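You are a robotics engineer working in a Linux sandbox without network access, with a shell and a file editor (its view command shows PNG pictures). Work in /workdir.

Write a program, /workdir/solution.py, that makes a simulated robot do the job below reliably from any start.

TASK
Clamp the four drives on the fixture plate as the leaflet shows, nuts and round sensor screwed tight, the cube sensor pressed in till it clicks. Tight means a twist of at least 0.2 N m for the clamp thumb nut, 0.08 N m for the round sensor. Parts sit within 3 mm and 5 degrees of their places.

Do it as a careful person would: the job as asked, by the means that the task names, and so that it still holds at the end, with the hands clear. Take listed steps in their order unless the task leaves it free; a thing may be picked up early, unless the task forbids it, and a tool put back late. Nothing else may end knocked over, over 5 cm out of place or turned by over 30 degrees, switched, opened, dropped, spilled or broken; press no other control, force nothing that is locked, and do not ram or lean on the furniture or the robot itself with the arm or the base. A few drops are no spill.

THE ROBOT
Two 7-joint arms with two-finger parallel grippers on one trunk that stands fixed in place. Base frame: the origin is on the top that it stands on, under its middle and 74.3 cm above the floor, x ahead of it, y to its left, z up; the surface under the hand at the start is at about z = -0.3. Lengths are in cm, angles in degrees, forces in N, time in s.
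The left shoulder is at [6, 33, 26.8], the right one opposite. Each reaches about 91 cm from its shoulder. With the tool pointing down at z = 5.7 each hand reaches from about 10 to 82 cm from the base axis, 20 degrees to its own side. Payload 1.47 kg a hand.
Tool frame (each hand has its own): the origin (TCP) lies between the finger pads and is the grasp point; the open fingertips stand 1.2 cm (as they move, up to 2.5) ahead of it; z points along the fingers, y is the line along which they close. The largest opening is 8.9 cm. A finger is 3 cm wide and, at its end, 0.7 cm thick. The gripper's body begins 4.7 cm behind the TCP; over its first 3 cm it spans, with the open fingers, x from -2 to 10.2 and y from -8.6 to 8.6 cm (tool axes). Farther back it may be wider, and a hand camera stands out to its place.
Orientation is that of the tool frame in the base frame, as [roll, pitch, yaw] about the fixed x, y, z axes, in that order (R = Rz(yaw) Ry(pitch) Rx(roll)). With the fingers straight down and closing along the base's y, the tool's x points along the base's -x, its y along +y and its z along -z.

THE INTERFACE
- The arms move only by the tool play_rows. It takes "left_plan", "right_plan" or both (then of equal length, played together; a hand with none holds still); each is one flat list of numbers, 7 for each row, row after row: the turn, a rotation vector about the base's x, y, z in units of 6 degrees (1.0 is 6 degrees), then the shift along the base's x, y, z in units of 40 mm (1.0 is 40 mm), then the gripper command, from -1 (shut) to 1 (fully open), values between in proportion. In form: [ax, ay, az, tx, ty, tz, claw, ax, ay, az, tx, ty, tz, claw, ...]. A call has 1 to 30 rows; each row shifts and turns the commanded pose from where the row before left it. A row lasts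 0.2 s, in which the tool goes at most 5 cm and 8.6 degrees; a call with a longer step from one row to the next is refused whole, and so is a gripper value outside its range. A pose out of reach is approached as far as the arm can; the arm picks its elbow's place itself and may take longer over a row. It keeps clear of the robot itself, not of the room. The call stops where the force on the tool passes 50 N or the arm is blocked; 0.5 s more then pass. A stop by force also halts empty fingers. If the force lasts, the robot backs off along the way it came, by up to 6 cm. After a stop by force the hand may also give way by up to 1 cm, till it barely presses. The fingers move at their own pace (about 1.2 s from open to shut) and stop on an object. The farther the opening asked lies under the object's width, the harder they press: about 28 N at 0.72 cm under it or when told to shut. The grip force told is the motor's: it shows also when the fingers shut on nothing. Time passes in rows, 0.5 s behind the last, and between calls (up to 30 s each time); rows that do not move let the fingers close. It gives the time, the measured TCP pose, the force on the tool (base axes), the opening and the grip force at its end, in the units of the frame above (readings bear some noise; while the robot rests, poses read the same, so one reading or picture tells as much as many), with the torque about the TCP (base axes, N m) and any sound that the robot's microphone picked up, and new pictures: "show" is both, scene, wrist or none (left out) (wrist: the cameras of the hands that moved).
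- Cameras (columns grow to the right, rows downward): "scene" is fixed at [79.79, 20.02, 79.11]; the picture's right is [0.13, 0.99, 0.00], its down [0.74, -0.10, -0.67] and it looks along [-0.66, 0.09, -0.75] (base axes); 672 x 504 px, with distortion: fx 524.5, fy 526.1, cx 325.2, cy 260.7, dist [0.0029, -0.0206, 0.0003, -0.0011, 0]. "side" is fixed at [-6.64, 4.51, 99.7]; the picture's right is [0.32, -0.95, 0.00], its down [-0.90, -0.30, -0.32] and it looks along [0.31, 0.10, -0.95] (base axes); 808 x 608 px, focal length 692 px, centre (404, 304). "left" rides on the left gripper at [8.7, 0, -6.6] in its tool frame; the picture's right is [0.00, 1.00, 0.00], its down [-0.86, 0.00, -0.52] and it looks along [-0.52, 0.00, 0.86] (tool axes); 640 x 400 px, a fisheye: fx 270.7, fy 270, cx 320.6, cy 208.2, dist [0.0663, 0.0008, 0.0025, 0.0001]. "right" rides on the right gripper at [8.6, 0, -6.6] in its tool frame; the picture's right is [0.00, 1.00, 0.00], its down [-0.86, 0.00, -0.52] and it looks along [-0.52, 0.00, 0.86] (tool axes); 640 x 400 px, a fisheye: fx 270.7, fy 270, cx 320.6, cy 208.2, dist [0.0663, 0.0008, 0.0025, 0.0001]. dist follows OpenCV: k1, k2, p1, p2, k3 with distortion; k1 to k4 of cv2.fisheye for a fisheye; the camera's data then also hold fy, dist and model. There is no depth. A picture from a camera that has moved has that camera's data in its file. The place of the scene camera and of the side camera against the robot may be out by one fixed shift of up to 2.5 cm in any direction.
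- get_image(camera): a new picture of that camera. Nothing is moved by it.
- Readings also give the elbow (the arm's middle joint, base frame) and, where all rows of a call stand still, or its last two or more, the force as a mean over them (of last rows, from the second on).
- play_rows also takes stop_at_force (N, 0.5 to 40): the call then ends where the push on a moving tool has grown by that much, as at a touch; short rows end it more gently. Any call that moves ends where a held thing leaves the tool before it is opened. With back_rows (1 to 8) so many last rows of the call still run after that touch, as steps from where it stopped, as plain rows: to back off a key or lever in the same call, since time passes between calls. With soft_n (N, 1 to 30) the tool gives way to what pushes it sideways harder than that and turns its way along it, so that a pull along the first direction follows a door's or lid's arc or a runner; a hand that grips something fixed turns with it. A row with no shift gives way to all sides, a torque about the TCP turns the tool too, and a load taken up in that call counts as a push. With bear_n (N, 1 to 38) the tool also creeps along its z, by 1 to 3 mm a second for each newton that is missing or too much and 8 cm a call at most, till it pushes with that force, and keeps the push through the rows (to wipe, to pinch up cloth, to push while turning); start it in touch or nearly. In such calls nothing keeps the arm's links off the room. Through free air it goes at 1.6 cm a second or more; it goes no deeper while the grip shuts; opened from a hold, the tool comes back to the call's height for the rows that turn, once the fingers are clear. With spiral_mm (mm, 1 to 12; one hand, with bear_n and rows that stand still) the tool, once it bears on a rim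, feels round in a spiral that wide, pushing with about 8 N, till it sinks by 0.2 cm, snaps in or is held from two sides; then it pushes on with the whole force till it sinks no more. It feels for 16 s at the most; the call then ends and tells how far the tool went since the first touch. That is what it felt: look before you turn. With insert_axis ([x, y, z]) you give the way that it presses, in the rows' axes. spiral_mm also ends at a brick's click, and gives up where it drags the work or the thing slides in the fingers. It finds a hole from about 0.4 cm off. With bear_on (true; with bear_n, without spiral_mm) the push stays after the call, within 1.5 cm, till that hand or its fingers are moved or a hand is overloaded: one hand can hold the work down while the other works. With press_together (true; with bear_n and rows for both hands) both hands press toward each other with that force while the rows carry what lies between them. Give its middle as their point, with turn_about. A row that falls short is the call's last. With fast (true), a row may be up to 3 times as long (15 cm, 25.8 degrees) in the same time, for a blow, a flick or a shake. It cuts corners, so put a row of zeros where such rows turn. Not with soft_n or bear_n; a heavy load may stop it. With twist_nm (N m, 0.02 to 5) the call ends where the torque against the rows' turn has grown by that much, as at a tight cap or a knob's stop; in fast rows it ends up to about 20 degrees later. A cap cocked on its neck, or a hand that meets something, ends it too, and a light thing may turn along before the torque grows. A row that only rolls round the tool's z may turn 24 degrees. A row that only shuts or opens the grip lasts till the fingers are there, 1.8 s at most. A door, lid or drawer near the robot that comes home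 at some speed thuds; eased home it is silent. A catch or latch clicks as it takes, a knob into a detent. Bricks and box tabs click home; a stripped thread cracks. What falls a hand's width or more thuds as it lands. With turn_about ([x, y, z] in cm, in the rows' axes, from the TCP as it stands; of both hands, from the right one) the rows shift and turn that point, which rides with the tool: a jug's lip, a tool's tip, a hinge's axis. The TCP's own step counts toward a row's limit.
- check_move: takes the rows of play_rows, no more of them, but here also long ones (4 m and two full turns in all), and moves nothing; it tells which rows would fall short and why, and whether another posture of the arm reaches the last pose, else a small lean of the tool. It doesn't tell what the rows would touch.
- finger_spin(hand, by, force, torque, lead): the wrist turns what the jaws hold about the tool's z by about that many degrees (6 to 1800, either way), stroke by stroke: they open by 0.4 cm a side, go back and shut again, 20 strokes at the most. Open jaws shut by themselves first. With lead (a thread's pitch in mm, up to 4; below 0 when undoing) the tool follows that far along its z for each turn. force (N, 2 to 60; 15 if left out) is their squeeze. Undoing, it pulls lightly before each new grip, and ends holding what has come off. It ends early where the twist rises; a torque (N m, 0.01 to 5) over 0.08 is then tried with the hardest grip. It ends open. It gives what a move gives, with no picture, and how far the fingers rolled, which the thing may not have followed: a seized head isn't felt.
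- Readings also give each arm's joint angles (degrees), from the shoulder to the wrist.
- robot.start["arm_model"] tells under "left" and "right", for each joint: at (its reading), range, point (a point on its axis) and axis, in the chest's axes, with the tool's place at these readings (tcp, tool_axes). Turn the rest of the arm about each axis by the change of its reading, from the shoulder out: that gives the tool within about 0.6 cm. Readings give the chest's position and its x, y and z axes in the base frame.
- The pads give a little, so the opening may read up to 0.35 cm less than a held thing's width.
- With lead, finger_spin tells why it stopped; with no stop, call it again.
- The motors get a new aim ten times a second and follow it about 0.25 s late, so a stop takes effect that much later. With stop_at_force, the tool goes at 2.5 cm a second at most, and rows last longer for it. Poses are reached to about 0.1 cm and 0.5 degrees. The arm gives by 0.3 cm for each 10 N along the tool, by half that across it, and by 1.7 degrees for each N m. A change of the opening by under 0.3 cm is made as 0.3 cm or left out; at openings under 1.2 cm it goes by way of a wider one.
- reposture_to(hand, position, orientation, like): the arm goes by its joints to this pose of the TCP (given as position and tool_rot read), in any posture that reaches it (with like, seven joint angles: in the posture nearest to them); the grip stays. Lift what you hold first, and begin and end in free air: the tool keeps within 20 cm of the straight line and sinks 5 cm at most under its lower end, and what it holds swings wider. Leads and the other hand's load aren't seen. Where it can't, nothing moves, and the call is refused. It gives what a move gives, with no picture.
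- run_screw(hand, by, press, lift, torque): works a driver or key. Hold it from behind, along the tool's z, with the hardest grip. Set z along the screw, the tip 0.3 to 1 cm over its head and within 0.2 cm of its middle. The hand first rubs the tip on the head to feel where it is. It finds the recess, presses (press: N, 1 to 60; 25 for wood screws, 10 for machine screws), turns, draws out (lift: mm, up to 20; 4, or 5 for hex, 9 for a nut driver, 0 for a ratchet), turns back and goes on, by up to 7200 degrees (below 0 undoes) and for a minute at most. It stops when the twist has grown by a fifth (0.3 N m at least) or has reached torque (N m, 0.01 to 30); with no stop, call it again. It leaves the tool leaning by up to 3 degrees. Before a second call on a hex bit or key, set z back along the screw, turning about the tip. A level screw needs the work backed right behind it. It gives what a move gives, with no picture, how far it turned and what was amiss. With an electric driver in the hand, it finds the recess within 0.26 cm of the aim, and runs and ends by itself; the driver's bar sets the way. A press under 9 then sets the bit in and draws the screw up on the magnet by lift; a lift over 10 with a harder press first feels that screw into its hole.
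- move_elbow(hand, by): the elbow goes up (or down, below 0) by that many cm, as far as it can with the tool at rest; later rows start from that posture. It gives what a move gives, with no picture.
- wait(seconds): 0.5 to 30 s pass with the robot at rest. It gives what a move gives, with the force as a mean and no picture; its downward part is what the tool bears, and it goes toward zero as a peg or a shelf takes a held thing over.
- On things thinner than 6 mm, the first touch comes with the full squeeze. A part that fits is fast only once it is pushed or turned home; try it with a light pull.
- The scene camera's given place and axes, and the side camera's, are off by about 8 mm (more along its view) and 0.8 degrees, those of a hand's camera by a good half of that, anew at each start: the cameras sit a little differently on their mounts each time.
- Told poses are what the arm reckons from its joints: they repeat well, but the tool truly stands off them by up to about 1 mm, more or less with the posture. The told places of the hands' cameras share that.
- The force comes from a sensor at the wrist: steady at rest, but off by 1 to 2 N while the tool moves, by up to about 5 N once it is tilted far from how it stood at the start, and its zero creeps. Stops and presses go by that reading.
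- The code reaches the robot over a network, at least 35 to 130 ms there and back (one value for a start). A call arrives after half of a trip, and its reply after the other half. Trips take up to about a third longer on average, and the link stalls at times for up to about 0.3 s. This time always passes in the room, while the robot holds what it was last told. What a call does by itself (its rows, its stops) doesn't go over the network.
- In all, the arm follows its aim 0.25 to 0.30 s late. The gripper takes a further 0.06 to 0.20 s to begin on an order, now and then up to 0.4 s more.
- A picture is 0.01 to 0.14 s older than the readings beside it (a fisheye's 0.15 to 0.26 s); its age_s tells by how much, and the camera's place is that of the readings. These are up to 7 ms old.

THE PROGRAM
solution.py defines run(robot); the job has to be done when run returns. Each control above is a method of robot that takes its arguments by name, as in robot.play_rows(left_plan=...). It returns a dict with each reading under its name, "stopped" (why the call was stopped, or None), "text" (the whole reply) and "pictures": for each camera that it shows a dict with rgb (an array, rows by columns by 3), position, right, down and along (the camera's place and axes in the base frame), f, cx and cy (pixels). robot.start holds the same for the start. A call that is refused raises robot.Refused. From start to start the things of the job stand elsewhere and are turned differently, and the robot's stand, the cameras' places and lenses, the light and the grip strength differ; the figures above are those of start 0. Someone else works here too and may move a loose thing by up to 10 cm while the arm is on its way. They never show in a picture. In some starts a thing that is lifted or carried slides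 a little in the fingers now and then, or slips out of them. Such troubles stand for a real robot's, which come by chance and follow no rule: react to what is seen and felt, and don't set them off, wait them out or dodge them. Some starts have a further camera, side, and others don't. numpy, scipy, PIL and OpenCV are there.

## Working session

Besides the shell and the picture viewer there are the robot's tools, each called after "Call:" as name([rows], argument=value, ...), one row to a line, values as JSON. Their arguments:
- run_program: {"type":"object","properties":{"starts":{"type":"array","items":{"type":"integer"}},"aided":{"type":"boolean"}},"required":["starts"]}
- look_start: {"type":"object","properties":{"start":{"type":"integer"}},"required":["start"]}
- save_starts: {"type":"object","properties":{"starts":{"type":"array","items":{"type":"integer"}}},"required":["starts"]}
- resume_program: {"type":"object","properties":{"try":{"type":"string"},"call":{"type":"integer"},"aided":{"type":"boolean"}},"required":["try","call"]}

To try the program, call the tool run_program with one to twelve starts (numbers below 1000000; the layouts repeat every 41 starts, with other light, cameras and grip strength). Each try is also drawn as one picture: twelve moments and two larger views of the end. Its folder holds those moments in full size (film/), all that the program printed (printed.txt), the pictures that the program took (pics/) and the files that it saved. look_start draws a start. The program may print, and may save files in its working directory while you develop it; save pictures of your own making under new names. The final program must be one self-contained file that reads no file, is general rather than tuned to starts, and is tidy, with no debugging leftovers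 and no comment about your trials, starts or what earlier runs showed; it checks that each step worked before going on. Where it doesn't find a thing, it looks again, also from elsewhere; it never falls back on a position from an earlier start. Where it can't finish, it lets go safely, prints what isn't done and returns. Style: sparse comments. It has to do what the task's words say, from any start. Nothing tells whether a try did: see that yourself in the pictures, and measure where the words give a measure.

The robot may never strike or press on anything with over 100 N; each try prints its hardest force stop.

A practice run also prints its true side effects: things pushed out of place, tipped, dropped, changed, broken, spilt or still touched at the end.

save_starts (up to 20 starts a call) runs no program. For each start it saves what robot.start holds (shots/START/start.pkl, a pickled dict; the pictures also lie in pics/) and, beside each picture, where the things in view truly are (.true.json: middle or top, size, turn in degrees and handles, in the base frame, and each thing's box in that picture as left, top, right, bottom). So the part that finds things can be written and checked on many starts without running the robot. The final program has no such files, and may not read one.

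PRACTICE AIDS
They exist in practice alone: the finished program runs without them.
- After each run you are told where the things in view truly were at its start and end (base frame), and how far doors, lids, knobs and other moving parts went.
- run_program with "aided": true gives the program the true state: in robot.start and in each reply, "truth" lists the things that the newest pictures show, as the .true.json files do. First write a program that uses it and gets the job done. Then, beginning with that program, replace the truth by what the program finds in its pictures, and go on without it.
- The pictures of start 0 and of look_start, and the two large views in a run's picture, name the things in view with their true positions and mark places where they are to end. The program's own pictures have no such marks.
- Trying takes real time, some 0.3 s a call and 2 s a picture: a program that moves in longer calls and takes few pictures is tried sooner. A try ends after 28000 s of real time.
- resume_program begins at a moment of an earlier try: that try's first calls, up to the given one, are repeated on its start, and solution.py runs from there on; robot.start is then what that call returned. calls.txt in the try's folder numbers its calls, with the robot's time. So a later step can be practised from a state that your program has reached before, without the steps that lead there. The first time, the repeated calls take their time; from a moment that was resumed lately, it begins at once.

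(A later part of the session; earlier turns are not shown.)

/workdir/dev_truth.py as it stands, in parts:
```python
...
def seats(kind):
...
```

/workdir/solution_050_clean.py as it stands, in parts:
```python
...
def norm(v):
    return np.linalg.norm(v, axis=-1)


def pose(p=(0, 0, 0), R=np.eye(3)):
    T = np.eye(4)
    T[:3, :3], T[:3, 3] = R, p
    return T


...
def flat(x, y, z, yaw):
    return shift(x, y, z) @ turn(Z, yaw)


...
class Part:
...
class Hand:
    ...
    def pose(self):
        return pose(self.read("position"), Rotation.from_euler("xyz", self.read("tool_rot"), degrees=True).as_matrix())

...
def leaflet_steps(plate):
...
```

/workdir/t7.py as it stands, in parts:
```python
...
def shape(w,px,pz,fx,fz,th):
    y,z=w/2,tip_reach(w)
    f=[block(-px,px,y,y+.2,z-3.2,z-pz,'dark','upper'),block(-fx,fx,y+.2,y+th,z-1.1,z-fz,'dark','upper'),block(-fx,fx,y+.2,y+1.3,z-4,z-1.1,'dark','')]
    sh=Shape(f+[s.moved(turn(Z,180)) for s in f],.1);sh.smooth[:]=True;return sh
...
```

View /workdir/runs/050_start178/film.png

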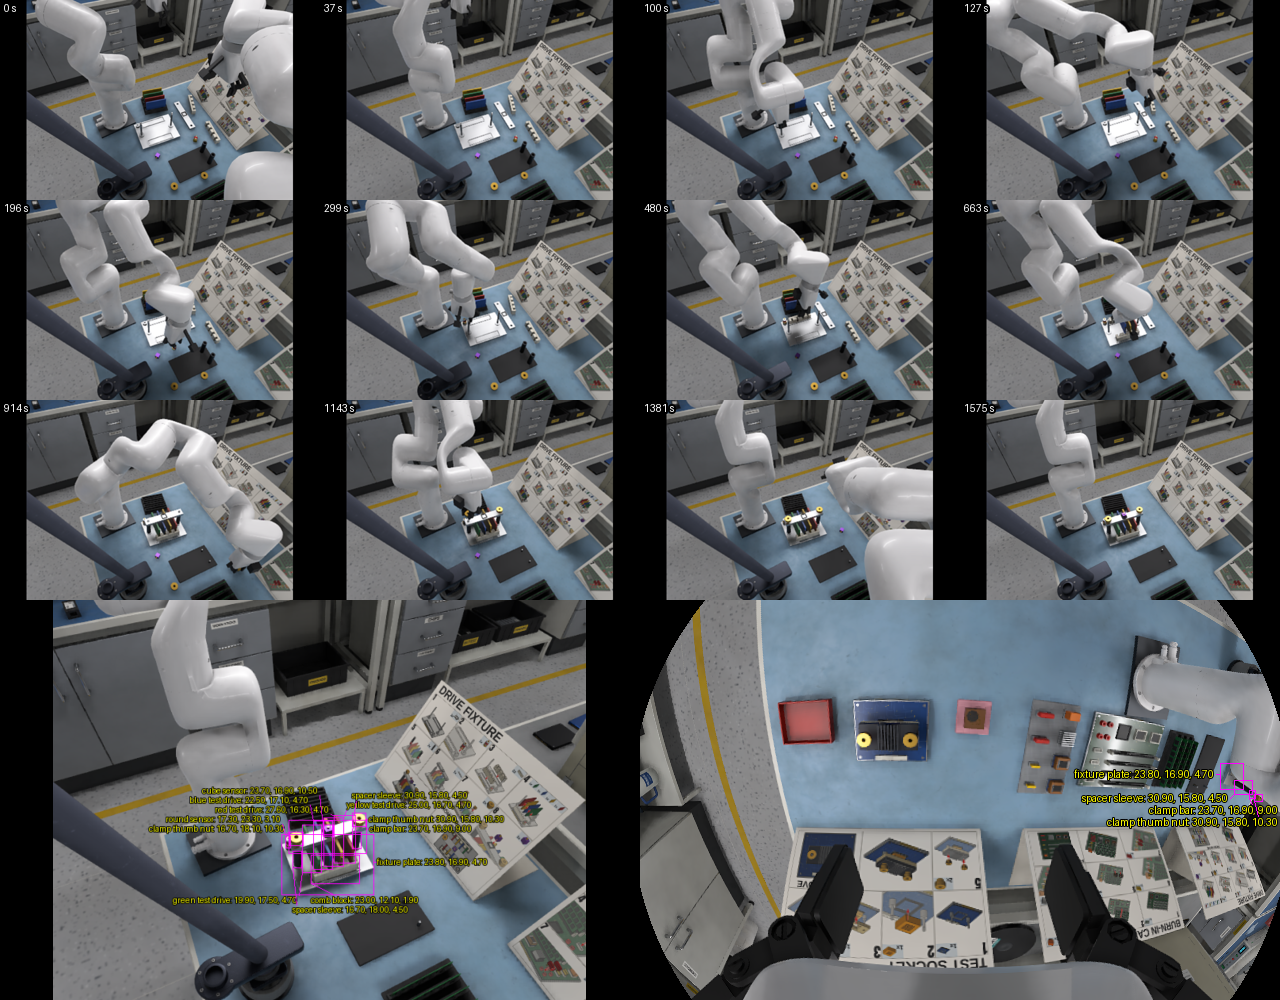

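Call:
run_program(starts=[180,181,182,183,184,185,186,187,188,189,190,197])

```text
start 180: the program ran to its end; ended at 1459 s after 648 calls; force stops 0; side effects: none; picture: runs/051_start180/film.png
truly, at the start (base frame, cm): fixture plate middle [28.1, 12.4, 5.5], turned -88.0 degrees; comb block middle [44.7, 27.3, 1.4], turned 97.0 degrees; comb block middle [44.9, 5.0, 1.4], turned 96.0 degrees; red test drive middle [28.3, 29.7, 4.0], turned -92.0 degrees; yellow test drive middle [28.6, 34.9, 4.0], turned -92.0 degrees; blue test drive middle [28.2, 27.1, 4.0], turned -92.0 degrees; green test drive middle [28.4, 32.3, 4.0], turned -92.0 degrees; spacer sleeve middle [38.2, -0.6, 4.1], turned -82.0 degrees; spacer sleeve middle [39.0, -6.2, 4.1], turned -82.0 degrees; clamp bar middle [39.7, 20.4, 0.7], turned -93.0 degrees; clamp thumb nut middle [12.8, 0.5, 0.8], turned -176.0 degrees; clamp thumb nut middle [43.4, -15.2, 0.8], turned -31.0 degrees; round sensor middle [18.5, -2.0, 0.7], turned 113.0 degrees; cube sensor middle [15.0, 12.7, 0.7], turned 100.0 degrees; drive fixture leaflet middle [59.0, 16.3, 13.1], turned -91.0 degrees; peg board middle [32.4, -4.3, 1.0], turned -82.0 degrees
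truly, at the end (base frame, cm): fixture plate middle [28.1, 12.4, 5.5], turned -87.0 degrees; comb block middle [23.2, 12.2, 2.7], turned -88.0 degrees; comb block middle [33.1, 12.6, 2.7], turned 93.0 degrees; red test drive middle [28.1, 16.3, 5.5], turned -88.0 degrees; yellow test drive middle [28.1, 13.7, 5.5], turned -87.0 degrees; blue test drive middle [28.2, 11.1, 5.5], turned -87.0 degrees; green test drive middle [28.4, 8.5, 5.5], turned -87.0 degrees; spacer sleeve middle [27.8, 19.6, 5.3], turned -88.0 degrees; spacer sleeve middle [28.4, 5.2, 5.3], turned -83.0 degrees; clamp bar middle [28.2, 12.4, 9.8], turned -87.0 degrees; clamp thumb nut middle [27.8, 19.6, 11.1], turned 161.0 degrees; clamp thumb nut middle [28.5, 5.2, 11.1], turned -43.0 degrees; round sensor middle [23.3, 4.8, 3.8], turned 39.0 degrees; cube sensor middle [28.2, 12.4, 11.3], turned -87.0 degrees
Trying again: the clamp bar is no longer where it was.
The fixture is built.

start 181: the program ran to its end; ended at 1479 s after 668 calls; force stops 0; side effects: none; picture: runs/051_start181/film.png
truly, at the start (base frame, cm): fixture plate middle [21.2, 16.6, 5.3], turned -86.0 degrees; comb block middle [7.8, 18.9, 1.2], turned -84.0 degrees; comb block middle [39.1, 3.6, 1.2], turned 98.0 degrees; red test drive middle [21.9, 32.3, 3.8], turned -90.0 degrees; yellow test drive middle [21.9, 37.5, 3.8], turned -90.0 degrees; blue test drive middle [22.0, 29.7, 3.8], turned -90.0 degrees; green test drive middle [21.9, 34.9, 3.8], turned -90.0 degrees; spacer sleeve middle [32.0, 3.6, 4.0], turned -85.0 degrees; spacer sleeve middle [32.5, -2.0, 4.0], turned -85.0 degrees; clamp bar middle [33.9, 32.5, 0.5], turned -85.0 degrees; clamp thumb nut middle [23.0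, -8.0, 0.7], turned -35.0 degrees; clamp thumb nut middle [9.2, -6.2, 0.7], turned -96.0 degrees; round sensor middle [23.9, 2.7, 1.2], turned 130.0 degrees; cube sensor middle [36.7, 18.0, 0.5], turned 146.0 degrees; drive fixture leaflet middle [52.2, 19.6, 13.0], turned -87.0 degrees; peg board middle [26.1, 0.2, 0.8], turned -85.0 degrees
truly, at the end (base frame, cm): fixture plate middle [21.2, 16.5, 5.3], turned -85.0 degrees; comb block middle [26.1, 16.9, 2.5], turned 95.0 degrees; comb block middle [16.3, 16.0, 2.5], turned -85.0 degrees; red test drive middle [20.9, 20.3, 5.3], turned -85.0 degrees; yellow test drive middle [21.0, 17.7, 5.3], turned -85.0 degrees; blue test drive middle [21.2, 15.2, 5.3], turned -85.0 degrees; green test drive middle [21.5, 12.6, 5.3], turned -86.0 degrees; spacer sleeve middle [20.6, 23.6, 5.2], turned -23.0 degrees; spacer sleeve middle [21.7, 9.3, 5.2], turned -80.0 degrees; clamp bar middle [21.2, 16.4, 9.6], turned -85.0 degrees; clamp thumb nut middle [20.6, 23.7, 11.0], turned -91.0 degrees; clamp thumb nut middle [21.8, 9.3, 11.0], turned -99.0 degrees; round sensor middle [16.6, 8.7, 3.7], turned 103.0 degrees; cube sensor middle [21.2, 16.4, 11.1], turned -85.0 degrees
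Trying again: the first comb is no longer where it was.
Trying again: the first sleeve is no longer where it was.
Trying again: the first sleeve is no longer where it was.
The fixture is built.

start 182: the program ran to its end; ended at 1196 s after 524 calls; force stops 0; side effects: none; picture: runs/051_start182/film.png
truly, at the start (base frame, cm): fixture plate middle [32.8, 28.0, 5.1], turned -153.0 degrees; comb block middle [43.1, 45.9, 1.0], turned -150.0 degrees; comb block middle [48.1, 34.2, 1.0], turned -79.0 degrees; red test drive middle [28.4, 44.9, 3.6], turned -93.0 degrees; yellow test drive middle [28.6, 50.1, 3.6], turned -93.0 degrees; blue test drive middle [28.3, 42.3, 3.6], turned -93.0 degrees; green test drive middle [28.5, 47.5, 3.6], turned -93.0 degrees; spacer sleeve middle [37.8, 9.3, 3.7], turned -92.0 degrees; spacer sleeve middle [37.6, 3.7, 3.7], turned -92.0 degrees; clamp bar middle [4.1, 15.2, 0.3], turned 79.0 degrees; clamp thumb nut middle [31.6, 9.6, 1.0], turned -92.0 degrees; clamp thumb nut middle [44.5, 6.0, 0.4], turned 13.0 degrees; round sensor middle [23.4, 12.9, 0.7], turned 88.0 degrees; cube sensor middle [32.1, 2.7, 0.9], turned -13.0 degrees; memory strip middle [29.6, -3.1, 1.6], turned -4.0 degrees; memory strip middle [29.4, -5.5, 1.6], turned -4.0 degrees
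truly, at the end (base frame, cm): fixture plate middle [32.8, 28.0, 5.1], turned -153.0 degrees; comb block middle [35.1, 23.7, 2.3], turned 27.0 degrees; comb block middle [30.6, 32.3, 2.3], turned -153.0 degrees; red test drive middle [36.3, 29.7, 5.1], turned -153.0 degrees; yellow test drive middle [34.1, 28.6, 5.1], turned -153.0 degrees; blue test drive middle [31.7, 27.4, 5.1], turned -153.0 degrees; green test drive middle [29.3, 26.2, 5.1], turned -153.0 degrees; spacer sleeve middle [39.2, 31.3, 4.9], turned -88.0 degrees; spacer sleeve middle [26.4, 24.7, 4.9], turned -89.0 degrees; clamp bar middle [32.8, 28.0, 9.4], turned -153.0 degrees; clamp thumb nut middle [39.2, 31.3, 10.7], turned -118.0 degrees; clamp thumb nut middle [26.4, 24.8, 10.7], turned -13.0 degrees; round sensor middle [23.8, 29.3, 3.4], turned -36.0 degrees; cube sensor middle [32.8, 28.0, 10.9], turned -63.0 degrees
truly, parts that move: laser marker power switch turns from -7 (shut) to 7 (open) degrees: -7 at the start, -7 to -7 on the way, -7 at the end
The fixture is built.

start 183: the program ran to its end; ended at 1269 s after 562 calls; force stops 0; side effects: none; picture: runs/051_start183/film.png
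truly, at the start (base frame, cm): fixture plate middle [26.3, 19.2, 5.0], turned -83.0 degrees; comb block middle [41.1, 37.1, 0.9], turned 108.0 degrees; comb block middle [43.7, 6.7, 0.9], turned 88.0 degrees; red test drive middle [25.3, 34.8, 3.5], turned -87.0 degrees; yellow test drive middle [25.0, 40.0, 3.5], turned -87.0 degrees; blue test drive middle [25.4, 32.2, 3.5], turned -87.0 degrees; green test drive middle [25.2, 37.4, 3.5], turned -87.0 degrees; spacer sleeve middle [36.9, 3.7, 3.6], turned -81.0 degrees; spacer sleeve middle [37.8, -1.8, 3.6], turned -81.0 degrees; clamp bar middle [36.9, 21.9, 0.2], turned -86.0 degrees; clamp thumb nut middle [10.6, 21.0, 0.3], turned 160.0 degrees; clamp thumb nut middle [27.7, -0.5, 0.9], turned 95.0 degrees; round sensor middle [43.0, 18.5, 0.2], turned 93.0 degrees; cube sensor middle [33.6, 2.1, 0.8], turned 27.0 degrees; drive fixture leaflet middle [58.5, 22.9, 12.6], turned -83.0 degrees; peg board middle [31.3, 0.0, 0.5], turned -81.0 degrees
truly, at the end (base frame, cm): fixture plate middle [26.2, 19.1, 5.0], turned -83.0 degrees; comb block middle [21.4, 18.5, 2.2], turned -83.0 degrees; comb block middle [31.0, 19.7, 2.2], turned 97.0 degrees; red test drive middle [25.7, 23.0, 5.0], turned -83.0 degrees; yellow test drive middle [26.1, 20.4, 5.0], turned -83.0 degrees; blue test drive middle [26.4, 17.8, 5.0], turned -83.0 degrees; green test drive middle [26.7, 15.3, 5.0], turned -83.0 degrees; spacer sleeve middle [25.3, 26.3, 4.8], turned -83.0 degrees; spacer sleeve middle [27.0, 12.0, 4.8], turned -76.0 degrees; clamp bar middle [26.2, 19.1, 9.3], turned 97.0 degrees; clamp thumb nut middle [27.1, 12.0, 10.6], turned 147.0 degrees; clamp thumb nut middle [25.3, 26.3, 10.6], turned 34.0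 degrees; round sensor middle [21.9, 11.1, 3.3], turned -95.0 degrees; cube sensor middle [26.2, 19.1, 10.8], turned -83.0 degrees
The fixture is built.

start 184: the program ran to its end; ended at 1369 s after 608 calls; force stops 0; side effects: none; picture: runs/051_start184/film.png
truly, at the start (base frame, cm): fixture plate middle [29.8, 24.9, 5.6], turned -91.0 degrees; comb block middle [47.6, 25.8, 1.5], turned -111.0 degrees; comb block middle [47.1, 12.6, 1.5], turned -78.0 degrees; red test drive middle [25.9, 42.3, 4.1], turned -90.0 degrees; yellow test drive middle [25.9, 47.5, 4.1], turned -90.0 degrees; blue test drive middle [25.9, 39.7, 4.1], turned -90.0 degrees; green test drive middle [25.9, 44.9, 4.1], turned -90.0 degrees; spacer sleeve middle [37.3, 10.9, 4.2], turned -93.0 degrees; spacer sleeve middle [37.0, 5.3, 4.2], turned -93.0 degrees; clamp bar middle [10.7, 18.3, 0.8], turned 131.0 degrees; clamp thumb nut middle [17.7, 34.1, 0.9], turned 171.0 degrees; clamp thumb nut middle [28.9, 0.1, 0.9], turned -132.0 degrees; round sensor middle [26.8, 9.3, 1.5], turned -153.0 degrees; cube sensor middle [46.5, -0.6, 0.8], turned 36.0 degrees; memory strip middle [31.7, -5.3, 2.1], turned -1.0 degrees; memory strip middle [31.6, -7.7, 2.1], turned -1.0 degrees
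truly, at the end (base frame, cm): fixture plate middle [29.7, 24.9, 5.6], turned -92.0 degrees; comb block middle [24.8, 25.0, 2.8], turned -92.0 degrees; comb block middle [34.6, 24.7, 2.8], turned 88.0 degrees; red test drive middle [29.8, 28.7, 5.6], turned -92.0 degrees; yellow test drive middle [29.7, 26.1, 5.6], turned -92.0 degrees; blue test drive middle [29.7, 23.5, 5.6], turned -92.0 degrees; green test drive middle [29.6, 21.0, 5.6], turned -92.0 degrees; spacer sleeve middle [30.0, 32.1, 5.4], turned -92.0 degrees; spacer sleeve middle [29.5, 17.7, 5.4], turned -92.0 degrees; clamp bar middle [29.8, 24.9, 9.9], turned 88.0 degrees; clamp thumb nut middle [29.4, 17.7, 11.2], turned 171.0 degrees; clamp thumb nut middle [30.0, 32.1, 11.2], turned -133.0 degrees; round sensor middle [24.2, 17.7, 3.9], turned 11.0 degrees; cube sensor middle [29.8, 24.9, 11.4], turned 88.0 degrees
The fixture is built.

start 185: the program ran to its end; ended at 1652 s after 771 calls; force stops 0; side effects: none; picture: runs/051_start185/film.png
truly, at the start (base frame, cm): fixture plate middle [13.5, 14.7, 4.6], turned 15.0 degrees; comb block middle [41.9, 13.4, 0.5], turned 96.0 degrees; comb block middle [41.1, -0.4, 0.5], turned 111.0 degrees; red test drive middle [27.5, 30.6, 3.1], turned -86.0 degrees; yellow test drive middle [27.1, 35.8, 3.1], turned -86.0 degrees; blue test drive middle [27.7, 28.0, 3.1], turned -86.0 degrees; green test drive middle [27.3, 33.2, 3.1], turned -86.0 degrees; spacer sleeve middle [34.1, 1.3, 3.3], turned -86.0 degrees; spacer sleeve middle [34.6, -4.3, 3.3], turned -86.0 degrees; clamp bar middle [34.1, 14.6, -0.2], turned -109.0 degrees; clamp thumb nut middle [35.1, -10.0, 0.0], turned -20.0 degrees; clamp thumb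 nut middle [22.6, -4.1, 0.6], turned 173.0 degrees; round sensor middle [12.5, -10.5, -0.1], turned 118.0 degrees; cube sensor middle [11.0, -1.0, -0.2], turned -3.0 degrees; drive fixture leaflet middle [56.3, 20.3, 12.3], turned -82.0 degrees; peg board middle [28.2, -2.0, 0.1], turned -86.0 degrees
truly, at the end (base frame, cm): fixture plate middle [13.5, 14.8, 4.6], turned 16.0 degrees; comb block middle [14.9, 10.1, 1.8], turned 16.0 degrees; comb block middle [12.1, 19.4, 1.8], turned -163.0 degrees; red test drive middle [9.8, 13.6, 4.6], turned 17.0 degrees; yellow test drive middle [12.4, 14.3, 4.6], turned 17.0 degrees; blue test drive middle [14.8, 15.0, 4.6], turned 17.0 degrees; green test drive middle [17.3, 15.8, 4.6], turned 17.0 degrees; spacer sleeve middle [6.6, 12.7, 4.5], turned -124.0 degrees; spacer sleeve middle [20.4, 16.9, 4.5], turned -85.0 degrees; clamp bar middle [13.6, 14.8, 8.9], turned -163.0 degrees; clamp thumb nut middle [20.4, 16.9, 10.3], turned -121.0 degrees; clamp thumb nut middle [6.6, 12.8, 10.3], turned 150.0 degrees; round sensor middle [22.1, 11.9, 3.0], turned 111.0 degrees; cube sensor middle [13.6, 14.8, 10.4], turned -163.0 degrees
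Trying again: the first sleeve slipped out of the fingers.
Trying again: the second sleeve slipped out of the fingers.
Trying again: the second thumb nut slipped out of the fingers.
Trying again: the second thumb nut slipped out of the fingers.
The fixture is built.

start 186: the program ran to its end; ended at 1436 s after 602 calls; force stops 0; side effects: none; picture: runs/051_start186/film.png
truly, at the start (base frame, cm): fixture plate middle [16.2, 16.9, 5.2], turned -87.0 degrees; comb block middle [28.2, 14.0, 1.1], turned -94.0 degrees; comb block middle [40.3, 10.9, 1.1], turned 75.0 degrees; red test drive middle [23.2, 32.4, 3.7], turned -91.0 degrees; yellow test drive middle [23.3, 37.6, 3.7], turned -91.0 degrees; blue test drive middle [23.2, 29.8, 3.7], turned -91.0 degrees; green test drive middle [23.3, 35.0, 3.7], turned -91.0 degrees; spacer sleeve middle [21.8, 2.0, 3.8], turned -83.0 degrees; spacer sleeve middle [22.4, -3.6, 3.8], turned -83.0 degrees; clamp bar middle [34.3, 18.3, 0.4], turned -89.0 degrees; clamp thumb nut middle [8.6, -0.9, 1.1], turned -107.0 degrees; clamp thumb nut middle [40.7, -8.6, 0.5], turned 97.0 degrees; round sensor middle [34.1, -2.9, 0.4], turned 126.0 degrees; cube sensor middle [28.6, -4.1, 0.4], turned 165.0 degrees; drive fixture leaflet middle [54.5, 15.2, 12.9], turned -91.0 degrees; drive holder middle [23.2, 33.7, 0.8], turned -91.0 degrees
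truly, at the end (base frame, cm): fixture plate middle [16.4, 16.8, 5.2], turned -86.0 degrees; comb block middle [11.6, 16.4, 2.4], turned -86.0 degrees; comb block middle [21.3, 17.1, 2.4], turned 94.0 degrees; red test drive middle [16.2, 20.7, 5.2], turned -86.0 degrees; yellow test drive middle [16.4, 18.0, 5.2], turned -86.0 degrees; blue test drive middle [16.6, 15.5, 5.2], turned -86.0 degrees; green test drive middle [16.7, 12.8, 5.2], turned -86.0 degrees; spacer sleeve middle [16.0, 24.0, 5.0], turned -60.0 degrees; spacer sleeve middle [16.9, 9.5, 5.0], turned -85.0 degrees; clamp bar middle [16.5, 16.7, 9.5], turned -86.0 degrees; clamp thumb nut middle [16.9, 9.6, 10.8], turned -131.0 degrees; clamp thumb nut middle [15.9, 24.0, 10.8], turned 96.0 degrees; round sensor middle [11.7, 9.0, 3.6], turned -127.0 degrees; cube sensor middle [16.5, 16.7, 11.0], turned 94.0 degrees
The fixture is built.

start 187: the program ran to its end; ended at 1364 s after 619 calls; force stops 0; side effects: none; picture: runs/051_start187/film.png
truly, at the start (base frame, cm): fixture plate middle [28.9, 24.7, 5.0], turned -86.0 degrees; comb block middle [44.0, 22.2, 0.9], turned 58.0 degrees; comb block middle [46.1, 10.4, 0.9], turned 73.0 degrees; red test drive middle [30.6, 40.3, 3.5], turned -81.0 degrees; yellow test drive middle [29.8, 45.4, 3.5], turned -81.0 degrees; blue test drive middle [31.0, 37.7, 3.5], turned -81.0 degrees; green test drive middle [30.2, 42.9, 3.5], turned -81.0 degrees; spacer sleeve middle [38.5, 10.3, 3.6], turned -86.0 degrees; spacer sleeve middle [38.9, 4.7, 3.6], turned -86.0 degrees; clamp bar middle [40.6, 39.4, 0.2], turned 96.0 degrees; clamp thumb nut middle [8.9, 7.3, 0.3], turned -178.0 degrees; clamp thumb nut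 middle [28.7, 5.3, 0.9], turned 104.0 degrees; round sensor middle [10.5, 2.1, 0.2], turned 138.0 degrees; cube sensor middle [16.4, 18.5, 0.2], turned 33.0 degrees; drive holder middle [30.4, 41.6, 0.6], turned -81.0 degrees; memory strip middle [33.3, -5.3, 1.5], turned 4.0 degrees
truly, at the end (base frame, cm): fixture plate middle [28.8, 24.7, 5.0], turned -86.0 degrees; comb block middle [23.9, 24.4, 2.2], turned -87.0 degrees; comb block middle [33.7, 25.0, 2.2], turned 94.0 degrees; red test drive middle [28.6, 28.5, 5.0], turned -87.0 degrees; yellow test drive middle [28.7, 26.0, 5.0], turned -86.0 degrees; blue test drive middle [28.8, 23.4, 5.0], turned -87.0 degrees; green test drive middle [28.9, 20.8, 5.0], turned -87.0 degrees; spacer sleeve middle [28.4, 31.8, 4.8], turned -87.0 degrees; spacer sleeve middle [29.2, 17.5, 4.8], turned -86.0 degrees; clamp bar middle [28.8, 24.7, 9.3], turned 94.0 degrees; clamp thumb nut middle [29.3, 17.5, 10.6], turned 163.0 degrees; clamp thumb nut middle [28.4, 31.9, 10.6], turned 59.0 degrees; round sensor middle [24.1, 17.0, 3.3], turned 54.0 degrees; cube sensor middle [28.8, 24.7, 10.8], turned -86.0 degrees
Trying again: the cube sensor is no longer where it was.
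The fixture is built.

start 188: the program ran to its end; ended at 1356 s after 610 calls; force stops 0; side effects: none; picture: runs/051_start188/film.png
truly, at the start (base frame, cm): fixture plate middle [21.9, 12.0, 4.6], turned -49.0 degrees; comb block middle [47.1, 30.5, 0.5], turned 6.0 degrees; comb block middle [46.9, -0.3, 0.5], turned 88.0 degrees; red test drive middle [32.0, 28.7, 3.1], turned -95.0 degrees; yellow test drive middle [32.5, 33.9, 3.1], turned -95.0 degrees; blue test drive middle [31.8, 26.1, 3.1], turned -95.0 degrees; green test drive middle [32.3, 31.3, 3.1], turned -95.0 degrees; spacer sleeve middle [37.5, -5.9, 3.3], turned -91.0 degrees; spacer sleeve middle [37.4, -11.5, 3.3], turned -91.0 degrees; clamp bar middle [40.3, 10.4, -0.2], turned -79.0 degrees; clamp thumb nut middle [44.3, -9.4, 0.0], turned 144.0 degrees; clamp thumb nut middle [32.2, -6.1, 0.6], turned 111.0 degrees; round sensor middle [41.7, -1.1, -0.1], turned 38.0 degrees; cube sensor middle [42.8, -15.7, -0.2], turned 48.0 degrees; drive holder middle [32.1, 30.0, 0.2], turned -95.0 degrees; drive fixture leaflet middle [60.6, 2.9, 12.3], turned -94.0 degrees
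truly, at the end (base frame, cm): fixture plate middle [22.0, 12.1, 4.6], turned -51.0 degrees; comb block middle [18.3, 9.0, 1.8], turned -51.0 degrees; comb block middle [25.9, 15.1, 1.8], turned 129.0 degrees; red test drive middle [19.7, 15.1, 4.6], turned -51.0 degrees; yellow test drive middle [21.2, 13.0, 4.6], turned -51.0 degrees; blue test drive middle [22.9, 11.0, 4.6], turned -51.0 degrees; green test drive middle [24.5, 9.0, 4.6], turned -51.0 degrees; spacer sleeve middle [17.4, 17.7, 4.5], turned -73.0 degrees; spacer sleeve middle [26.5, 6.5, 4.5], turned -89.0 degrees; clamp bar middle [22.1, 12.1, 9.0], turned -51.0 degrees; clamp thumb nut middle [26.6, 6.5, 10.3], turned 84.0 degrees; clamp thumb nut middle [17.5, 17.7, 10.3], turned 92.0 degrees; round sensor middle [22.6, 3.1, 3.0], turned 49.0 degrees; cube sensor middle [22.1, 12.1, 10.4], turned -141.0 degrees
Trying again: the round sensor is no longer where it was.
The fixture is built.

start 189: the program ran to its end; ended at 1280 s after 572 calls; force stops 0; side effects: none; picture: runs/051_start189/film.png
truly, at the start (base frame, cm): fixture plate middle [31.3, 17.3, 4.8], turned -95.0 degrees; comb block middle [50.1, 22.6, 0.7], turned 83.0 degrees; comb block middle [41.1, 34.4, 0.7], turned -6.0 degrees; red test drive middle [27.3, 34.8, 3.3], turned -88.0 degrees; yellow test drive middle [27.1, 40.0, 3.3], turned -88.0 degrees; blue test drive middle [27.4, 32.2, 3.3], turned -88.0 degrees; green test drive middle [27.2, 37.4, 3.3], turned -88.0 degrees; spacer sleeve middle [37.3, 0.5, 3.5], turned -88.0 degrees; spacer sleeve middle [37.5, -5.1, 3.5], turned -88.0 degrees; clamp bar middle [43.7, 14.5, 0.1], turned -103.0 degrees; clamp thumb nut middle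 [18.9, 18.7, 0.2], turned 148.0 degrees; clamp thumb nut middle [16.7, 6.7, 0.2], turned 148.0 degrees; round sensor middle [49.3, 1.4, 0.1], turned -116.0 degrees; cube sensor middle [49.0, -1.8, 0.0], turned 154.0 degrees; peg board middle [31.2, -2.5, 0.3], turned -88.0 degrees; memory strip middle [31.8, -12.7, 1.4], turned -6.0 degrees
truly, at the end (base frame, cm): fixture plate middle [31.3, 17.2, 4.8], turned -95.0 degrees; comb block middle [36.2, 16.8, 2.0], turned 85.0 degrees; comb block middle [26.5, 17.5, 2.0], turned -94.0 degrees; red test drive middle [31.8, 21.1, 4.8], turned -95.0 degrees; yellow test drive middle [31.4, 18.4, 4.8], turned -95.0 degrees; blue test drive middle [31.3, 15.9, 4.8], turned -95.0 degrees; green test drive middle [31.1, 13.2, 4.8], turned -95.0 degrees; spacer sleeve middle [31.8, 24.4, 4.7], turned -94.0 degrees; spacer sleeve middle [30.7, 9.9, 4.7], turned -99.0 degrees; clamp bar middle [31.4, 17.1, 9.2], turned -94.0 degrees; clamp thumb nut middle [31.9, 24.4, 10.5], turned 125.0 degrees; clamp thumb nut middle [30.7, 10.0, 10.5], turned 125.0 degrees; round sensor middle [25.5, 10.2, 3.2], turned 105.0 degrees; cube sensor middle [31.4, 17.1, 10.6], turned -94.0 degrees
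The fixture is built.

start 190: the program ran to its end; ended at 1601 s after 758 calls; force stops 0; side effects: none; picture: runs/051_start190/film.png
truly, at the start (base frame, cm): fixture plate middle [27.7, 17.9, 4.9], turned -85.0 degrees; comb block middle [35.7, 36.1, 0.8], turned 177.0 degrees; comb block middle [47.5, 15.8, 0.8], turned 98.0 degrees; red test drive middle [22.0, 34.1, 3.4], turned -78.0 degrees; yellow test drive middle [20.9, 39.2, 3.4], turned -78.0 degrees; blue test drive middle [22.6, 31.6, 3.4], turned -78.0 degrees; green test drive middle [21.4, 36.6, 3.4], turned -78.0 degrees; spacer sleeve middle [32.8, 4.5, 3.6], turned -87.0 degrees; spacer sleeve middle [33.1, -1.1, 3.6], turned -87.0 degrees; clamp bar middle [40.4, 19.2, 0.2], turned -88.0 degrees; clamp thumb nut middle [41.5, 0.1, 0.3], turned 126.0 degrees; clamp thumb nut middle [47.9, 0.7, 0.3], turned -46.0 degrees; round sensor middle [20.3, -0.7, 0.8], turned -39.0 degrees; cube sensor middle [13.6, 20.0, 0.1], turned 133.0 degrees; drive fixture leaflet middle [59.7, 21.4, 12.6], turned -86.0 degrees; memory strip middle [32.8, -12.0, 1.5], turned 5.0 degrees
truly, at the end (base frame, cm): fixture plate middle [27.5, 17.9, 4.9], turned -85.0 degrees; comb block middle [32.4, 18.2, 2.1], turned 95.0 degrees; comb block middle [22.7, 17.5, 2.1], turned -85.0 degrees; red test drive middle [27.3, 21.7, 4.9], turned -86.0 degrees; yellow test drive middle [27.5, 19.1, 4.9], turned -85.0 degrees; blue test drive middle [27.7, 16.6, 4.9], turned -85.0 degrees; green test drive middle [27.9, 13.9, 4.9], turned -86.0 degrees; spacer sleeve middle [26.9, 25.0, 4.8], turned -68.0 degrees; spacer sleeve middle [28.1, 10.7, 4.8], turned -88.0 degrees; clamp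 bar middle [27.5, 17.9, 9.3], turned -86.0 degrees; clamp thumb nut middle [26.9, 25.0, 10.6], turned 123.0 degrees; clamp thumb nut middle [28.1, 10.7, 10.6], turned -93.0 degrees; round sensor middle [23.0, 10.1, 3.3], turned -150.0 degrees; cube sensor middle [27.5, 17.9, 10.7], turned -176.0 degrees
Trying again: the clamp bar does not go into its seat.
Trying again: the clamp bar is no longer where it was.
Trying again: the cube sensor slipped out of the fingers.
The fixture is built.

start 197: the program ran to its end; ended at 1193 s after 542 calls; force stops 0; side effects: none; picture: runs/051_start197/film.png
truly, at the start (base frame, cm): fixture plate middle [21.5, 14.0, 5.5], turned 4.0 degrees; comb block middle [42.2, 32.5, 1.4], turned 146.0 degrees; comb block middle [48.7, 9.3, 1.4], turned 91.0 degrees; red test drive middle [24.9, 30.4, 4.0], turned -89.0 degrees; yellow test drive middle [24.8, 35.6, 4.0], turned -89.0 degrees; blue test drive middle [25.0, 27.8, 4.0], turned -89.0 degrees; green test drive middle [24.8, 33.0, 4.0], turned -89.0 degrees; spacer sleeve middle [36.1, -2.2, 4.2], turned -86.0 degrees; spacer sleeve middle [36.5, -7.8, 4.2], turned -86.0 degrees; clamp bar middle [43.1, 18.0, 0.7], turned 88.0 degrees; clamp thumb nut middle [43.8, -2.9, 0.9], turned 48.0 degrees; clamp thumb nut middle [35.3, 11.6, 0.9], turned 3.0 degrees; round sensor middle [37.4, 6.0, 0.8], turned 133.0 degrees; cube sensor middle [36.2, 24.4, 0.7], turned -83.0 degrees; drive fixture leaflet middle [61.8, 10.3, 13.2], turned -91.0 degrees; drive holder middle [24.9, 31.7, 1.1], turned -89.0 degrees
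truly, at the end (base frame, cm): fixture plate middle [21.7, 14.5, 5.5], turned 3.0 degrees; comb block middle [21.5, 19.4, 2.7], turned -177.0 degrees; comb block middle [22.0, 9.7, 2.7], turned 2.0 degrees; red test drive middle [17.8, 14.3, 5.5], turned 3.0 degrees; yellow test drive middle [20.4, 14.5, 5.5], turned 3.0 degrees; blue test drive middle [23.0, 14.7, 5.5], turned 3.0 degrees; green test drive middle [25.6, 14.8, 5.5], turned 3.0 degrees; spacer sleeve middle [14.5, 14.2, 5.4], turned -58.0 degrees; spacer sleeve middle [28.9, 14.9, 5.4], turned -94.0 degrees; clamp bar middle [21.8, 14.6, 9.8], turned 3.0 degrees; clamp thumb nut middle [28.9, 14.9, 11.2], turned 33.0 degrees; clamp thumb nut middle [14.5, 14.2, 11.2], turned -35.0 degrees; round sensor middle [29.3, 9.7, 3.9], turned 43.0 degrees; cube sensor middle [21.8, 14.6, 11.3], turned 92.0 degrees
The fixture is built.
```

```bash
cd /workdir && cmp solution.py solution_050_clean.py && echo same && python3 -m py_compile solution.py && grep -c "open(\|pickle\|imwrite\|truth" solution.py; grep -n "^THREADS" solution.py; ls runs/051_start197
cat > /tmp/chk.py <<'E'
import sys;sys.path.insert(0,'/workdir')
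from solution import *
# true end poses as reported: plate, comb, comb, red, yellow, blue, green, sleeve, sleeve, bar, nut, nut, round, cube
D={
182:"32.8 28 5.1 -153;35.1 23.7 2.3 27;30.6 32.3 2.3 -153;36.3 29.7 5.1 -153;34.1 28.6 5.1 -153;31.7 27.4 5.1 -153;29.3 26.2 5.1 -153;39.2 31.3 4.9 0;26.4 24.7 4.9 0;32.8 28 9.4 -153;39.2 31.3 10.7 0;26.4 24.8 10.7 0;23.8 29.3 3.4 0;32.8 28 10.9 -63",
183:"26.2 19.1 5 -83;21.4 18.5 2.2 -83;31 19.7 2.2 97;25.7 23 5 -83;26.1 20.4 5 -83;26.4 17.8 5 -83;26.7 15.3 5 -83;25.3 26.3 4.8 0;27 12 4.8 0;26.2 19.1 9.3 97;27.1 12 10.6 0;25.3 26.3 10.6 0;21.9 11.1 3.3 0;26.2 19.1 10.8 -83",
184:"29.7 24.9 5.6 -92;24.8 25 2.8 -92;34.6 24.7 2.8 88;29.8 28.7 5.6 -92;29.7 26.1 5.6 -92;29.7 23.5 5.6 -92;29.6 21 5.6 -92;30 32.1 5.4 0;29.5 17.7 5.4 0;29.8 24.9 9.9 88;29.4 17.7 11.2 0;30 32.1 11.2 0;24.2 17.7 3.9 0;29.8 24.9 11.4 88",
185:"13.5 14.8 4.6 16;14.9 10.1 1.8 16;12.1 19.4 1.8 -163;9.8 13.6 4.6 17;12.4 14.3 4.6 17;14.8 15 4.6 17;17.3 15.8 4.6 17;6.6 12.7 4.5 0;20.4 16.9 4.5 0;13.6 14.8 8.9 -163;20.4 16.9 10.3 0;6.6 12.8 10.3 0;22.1 11.9 3 0;13.6 14.8 10.4 -163",
186:"16.4 16.8 5.2 -86;11.6 16.4 2.4 -86;21.3 17.1 2.4 94;16.2 20.7 5.2 -86;16.4 18 5.2 -86;16.6 15.5 5.2 -86;16.7 12.8 5.2 -86;16 24 5 0;16.9 9.5 5 0;16.5 16.7 9.5 -86;16.9 9.6 10.8 0;15.9 24 10.8 0;11.7 9 3.6 0;16.5 16.7 11 94",
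187:"28.8 24.7 5 -86;23.9 24.4 2.2 -87;33.7 25 2.2 94;28.6 28.5 5 -87;28.7 26 5 -86;28.8 23.4 5 -87;28.9 20.8 5 -87;28.4 31.8 4.8 0;29.2 17.5 4.8 0;28.8 24.7 9.3 94;29.3 17.5 10.6 0;28.4 31.9 10.6 0;24.1 17 3.3 0;28.8 24.7 10.8 -86",
188:"22 12.1 4.6 -51;18.3 9 1.8 -51;25.9 15.1 1.8 129;19.7 15.1 4.6 -51;21.2 13 4.6 -51;22.9 11 4.6 -51;24.5 9 4.6 -51;17.4 17.7 4.5 0;26.5 6.5 4.5 0;22.1 12.1 9 -51;26.6 6.5 10.3 0;17.5 17.7 10.3 0;22.6 3.1 3 0;22.1 12.1 10.4 -141",
189:"31.3 17.2 4.8 -95;36.2 16.8 2 85;26.5 17.5 2 -94;31.8 21.1 4.8 -95;31.4 18.4 4.8 -95;31.3 15.9 4.8 -95;31.1 13.2 4.8 -95;31.8 24.4 4.7 0;30.7 9.9 4.7 0;31.4 17.1 9.2 -94;31.9 24.4 10.5 0;30.7 10 10.5 0;25.5 10.2 3.2 0;31.4 17.1 10.6 -94",
190:"27.5 17.9 4.9 -85;32.4 18.2 2.1 95;22.7 17.5 2.1 -85;27.3 21.7 4.9 -86;27.5 19.1 4.9 -85;27.7 16.6 4.9 -85;27.9 13.9 4.9 -86;26.9 25 4.8 0;28.1 10.7 4.8 0;27.5 17.9 9.3 -86;26.9 25 10.6 0;28.1 10.7 10.6 0;23 10.1 3.3 0;27.5 17.9 10.7 -176",
197:"21.7 14.5 5.5 3;21.5 19.4 2.7 -177;22 9.7 2.7 2;17.8 14.3 5.5 3;20.4 14.5 5.5 3;23 14.7 5.5 3;25.6 14.8 5.5 3;14.5 14.2 5.4 0;28.9 14.9 5.4 0;21.8 14.6 9.8 3;28.9 14.9 11.2 0;14.5 14.2 11.2 0;29.3 9.7 3.9 0;21.8 14.6 11.3 92"}
K="comb comb red yellow blue green sleeve sleeve bar nut nut round cube".split()
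for s,t in D.items():
    A=np.array([r.split() for r in t.split(';')],float)
    pl=Part('plate','p');T=flat(*A[0]);pl.pose=T@pose(-pl.shape.centre);st=leaflet_steps(pl)
    for x in st: x.part.pose=x.base.pose@x.seats[0]
    d=[min(np.linalg.norm(x.part.centre-a[:3]) for x in st if x.part.kind==k) for k,a in zip(K,A[1:])]
    per={'comb':180,'bar':180,'cube':90}
    y=[abs((a[3]-A[0,3]+per.get(k,360)/2)%per.get(k,360)-per.get(k,360)/2) for k,a in zip(K,A[1:]) if k not in('sleeve','nut','round')]
    print(s,'worst %.1f mm (%s), %.0f deg'%(10*max(d),K[int(np.argmax(d))],max(y)))
E
python3 /tmp/chk.py; cat runs/05[01]_start*/printed.txt | sed 's/the [a-z ]* \(slipped\|is no longer\)/X \1/' | sort | uniq -c; grep -l slipped runs/05[01]_start*/printed.txt | wc -l
```

```text
same
0
2063:THREADS = {"round": (0.12, 0.6, 7), "nut": (0.3, 1.1, 11)}
calls.txt
film
film.png
pics
printed.txt
solution.py
182 worst 1.4 mm (yellow), 0 deg
183 worst 0.9 mm (sleeve), 0 deg
184 worst 1.3 mm (comb), 0 deg
185 worst 2.1 mm (yellow), 1 deg
186 worst 1.4 mm (bar), 0 deg
187 worst 1.8 mm (green), 1 deg
188 worst 1.7 mm (comb), 0 deg
189 worst 1.9 mm (bar), 1 deg
190 worst 1.7 mm (comb), 1 deg
197 worst 1.4 mm (bar), 1 deg
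     24 The fixture is built.
     13 Trying again: X is no longer where it was.
     12 Trying again: X slipped out of the fingers.
      1 Trying again: the clamp bar does not go into its seat.
6
```

View /workdir/runs/051_start190/film.png

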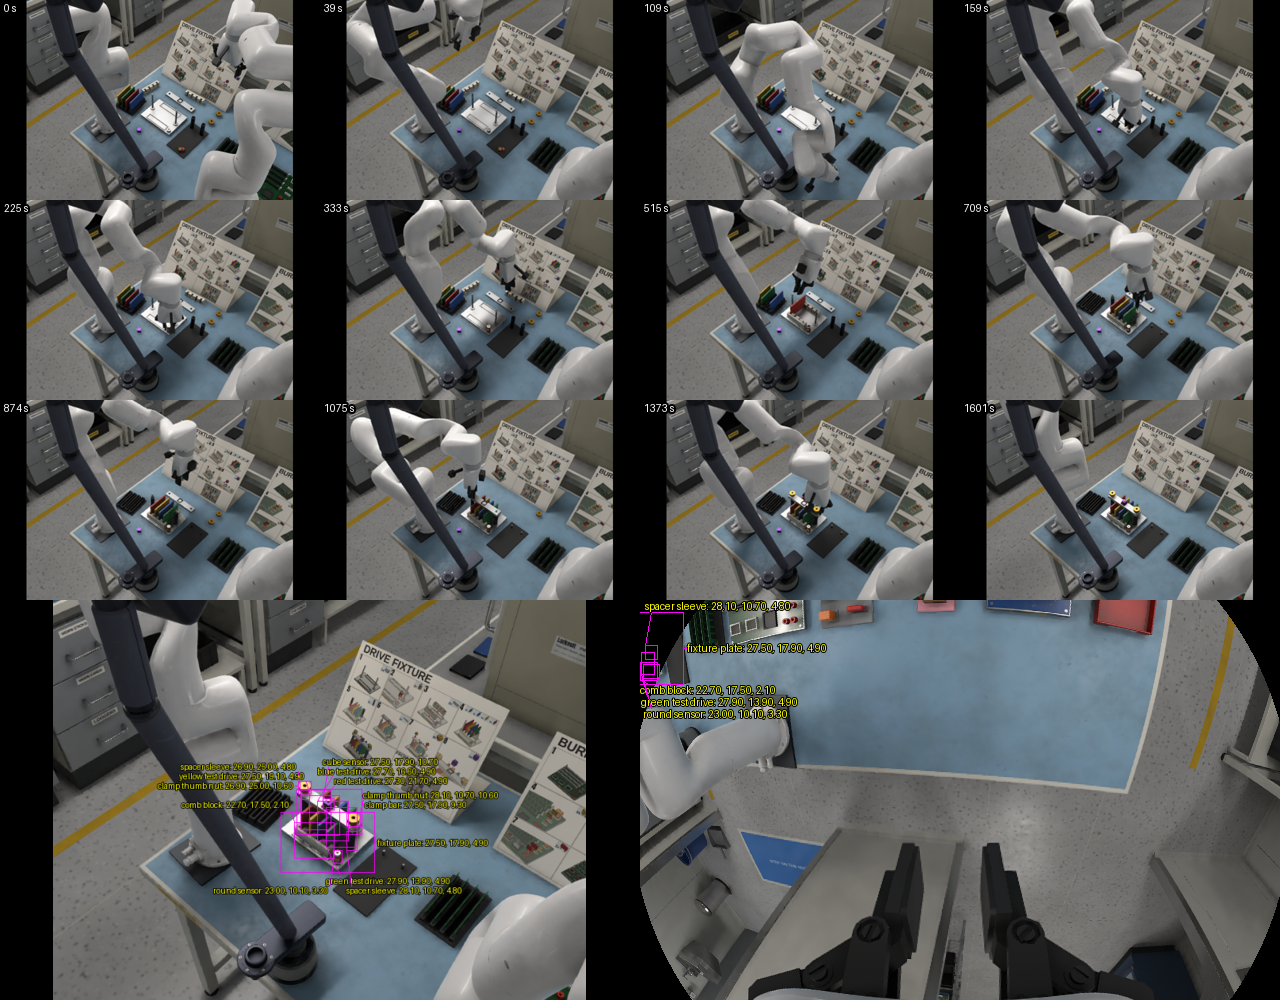

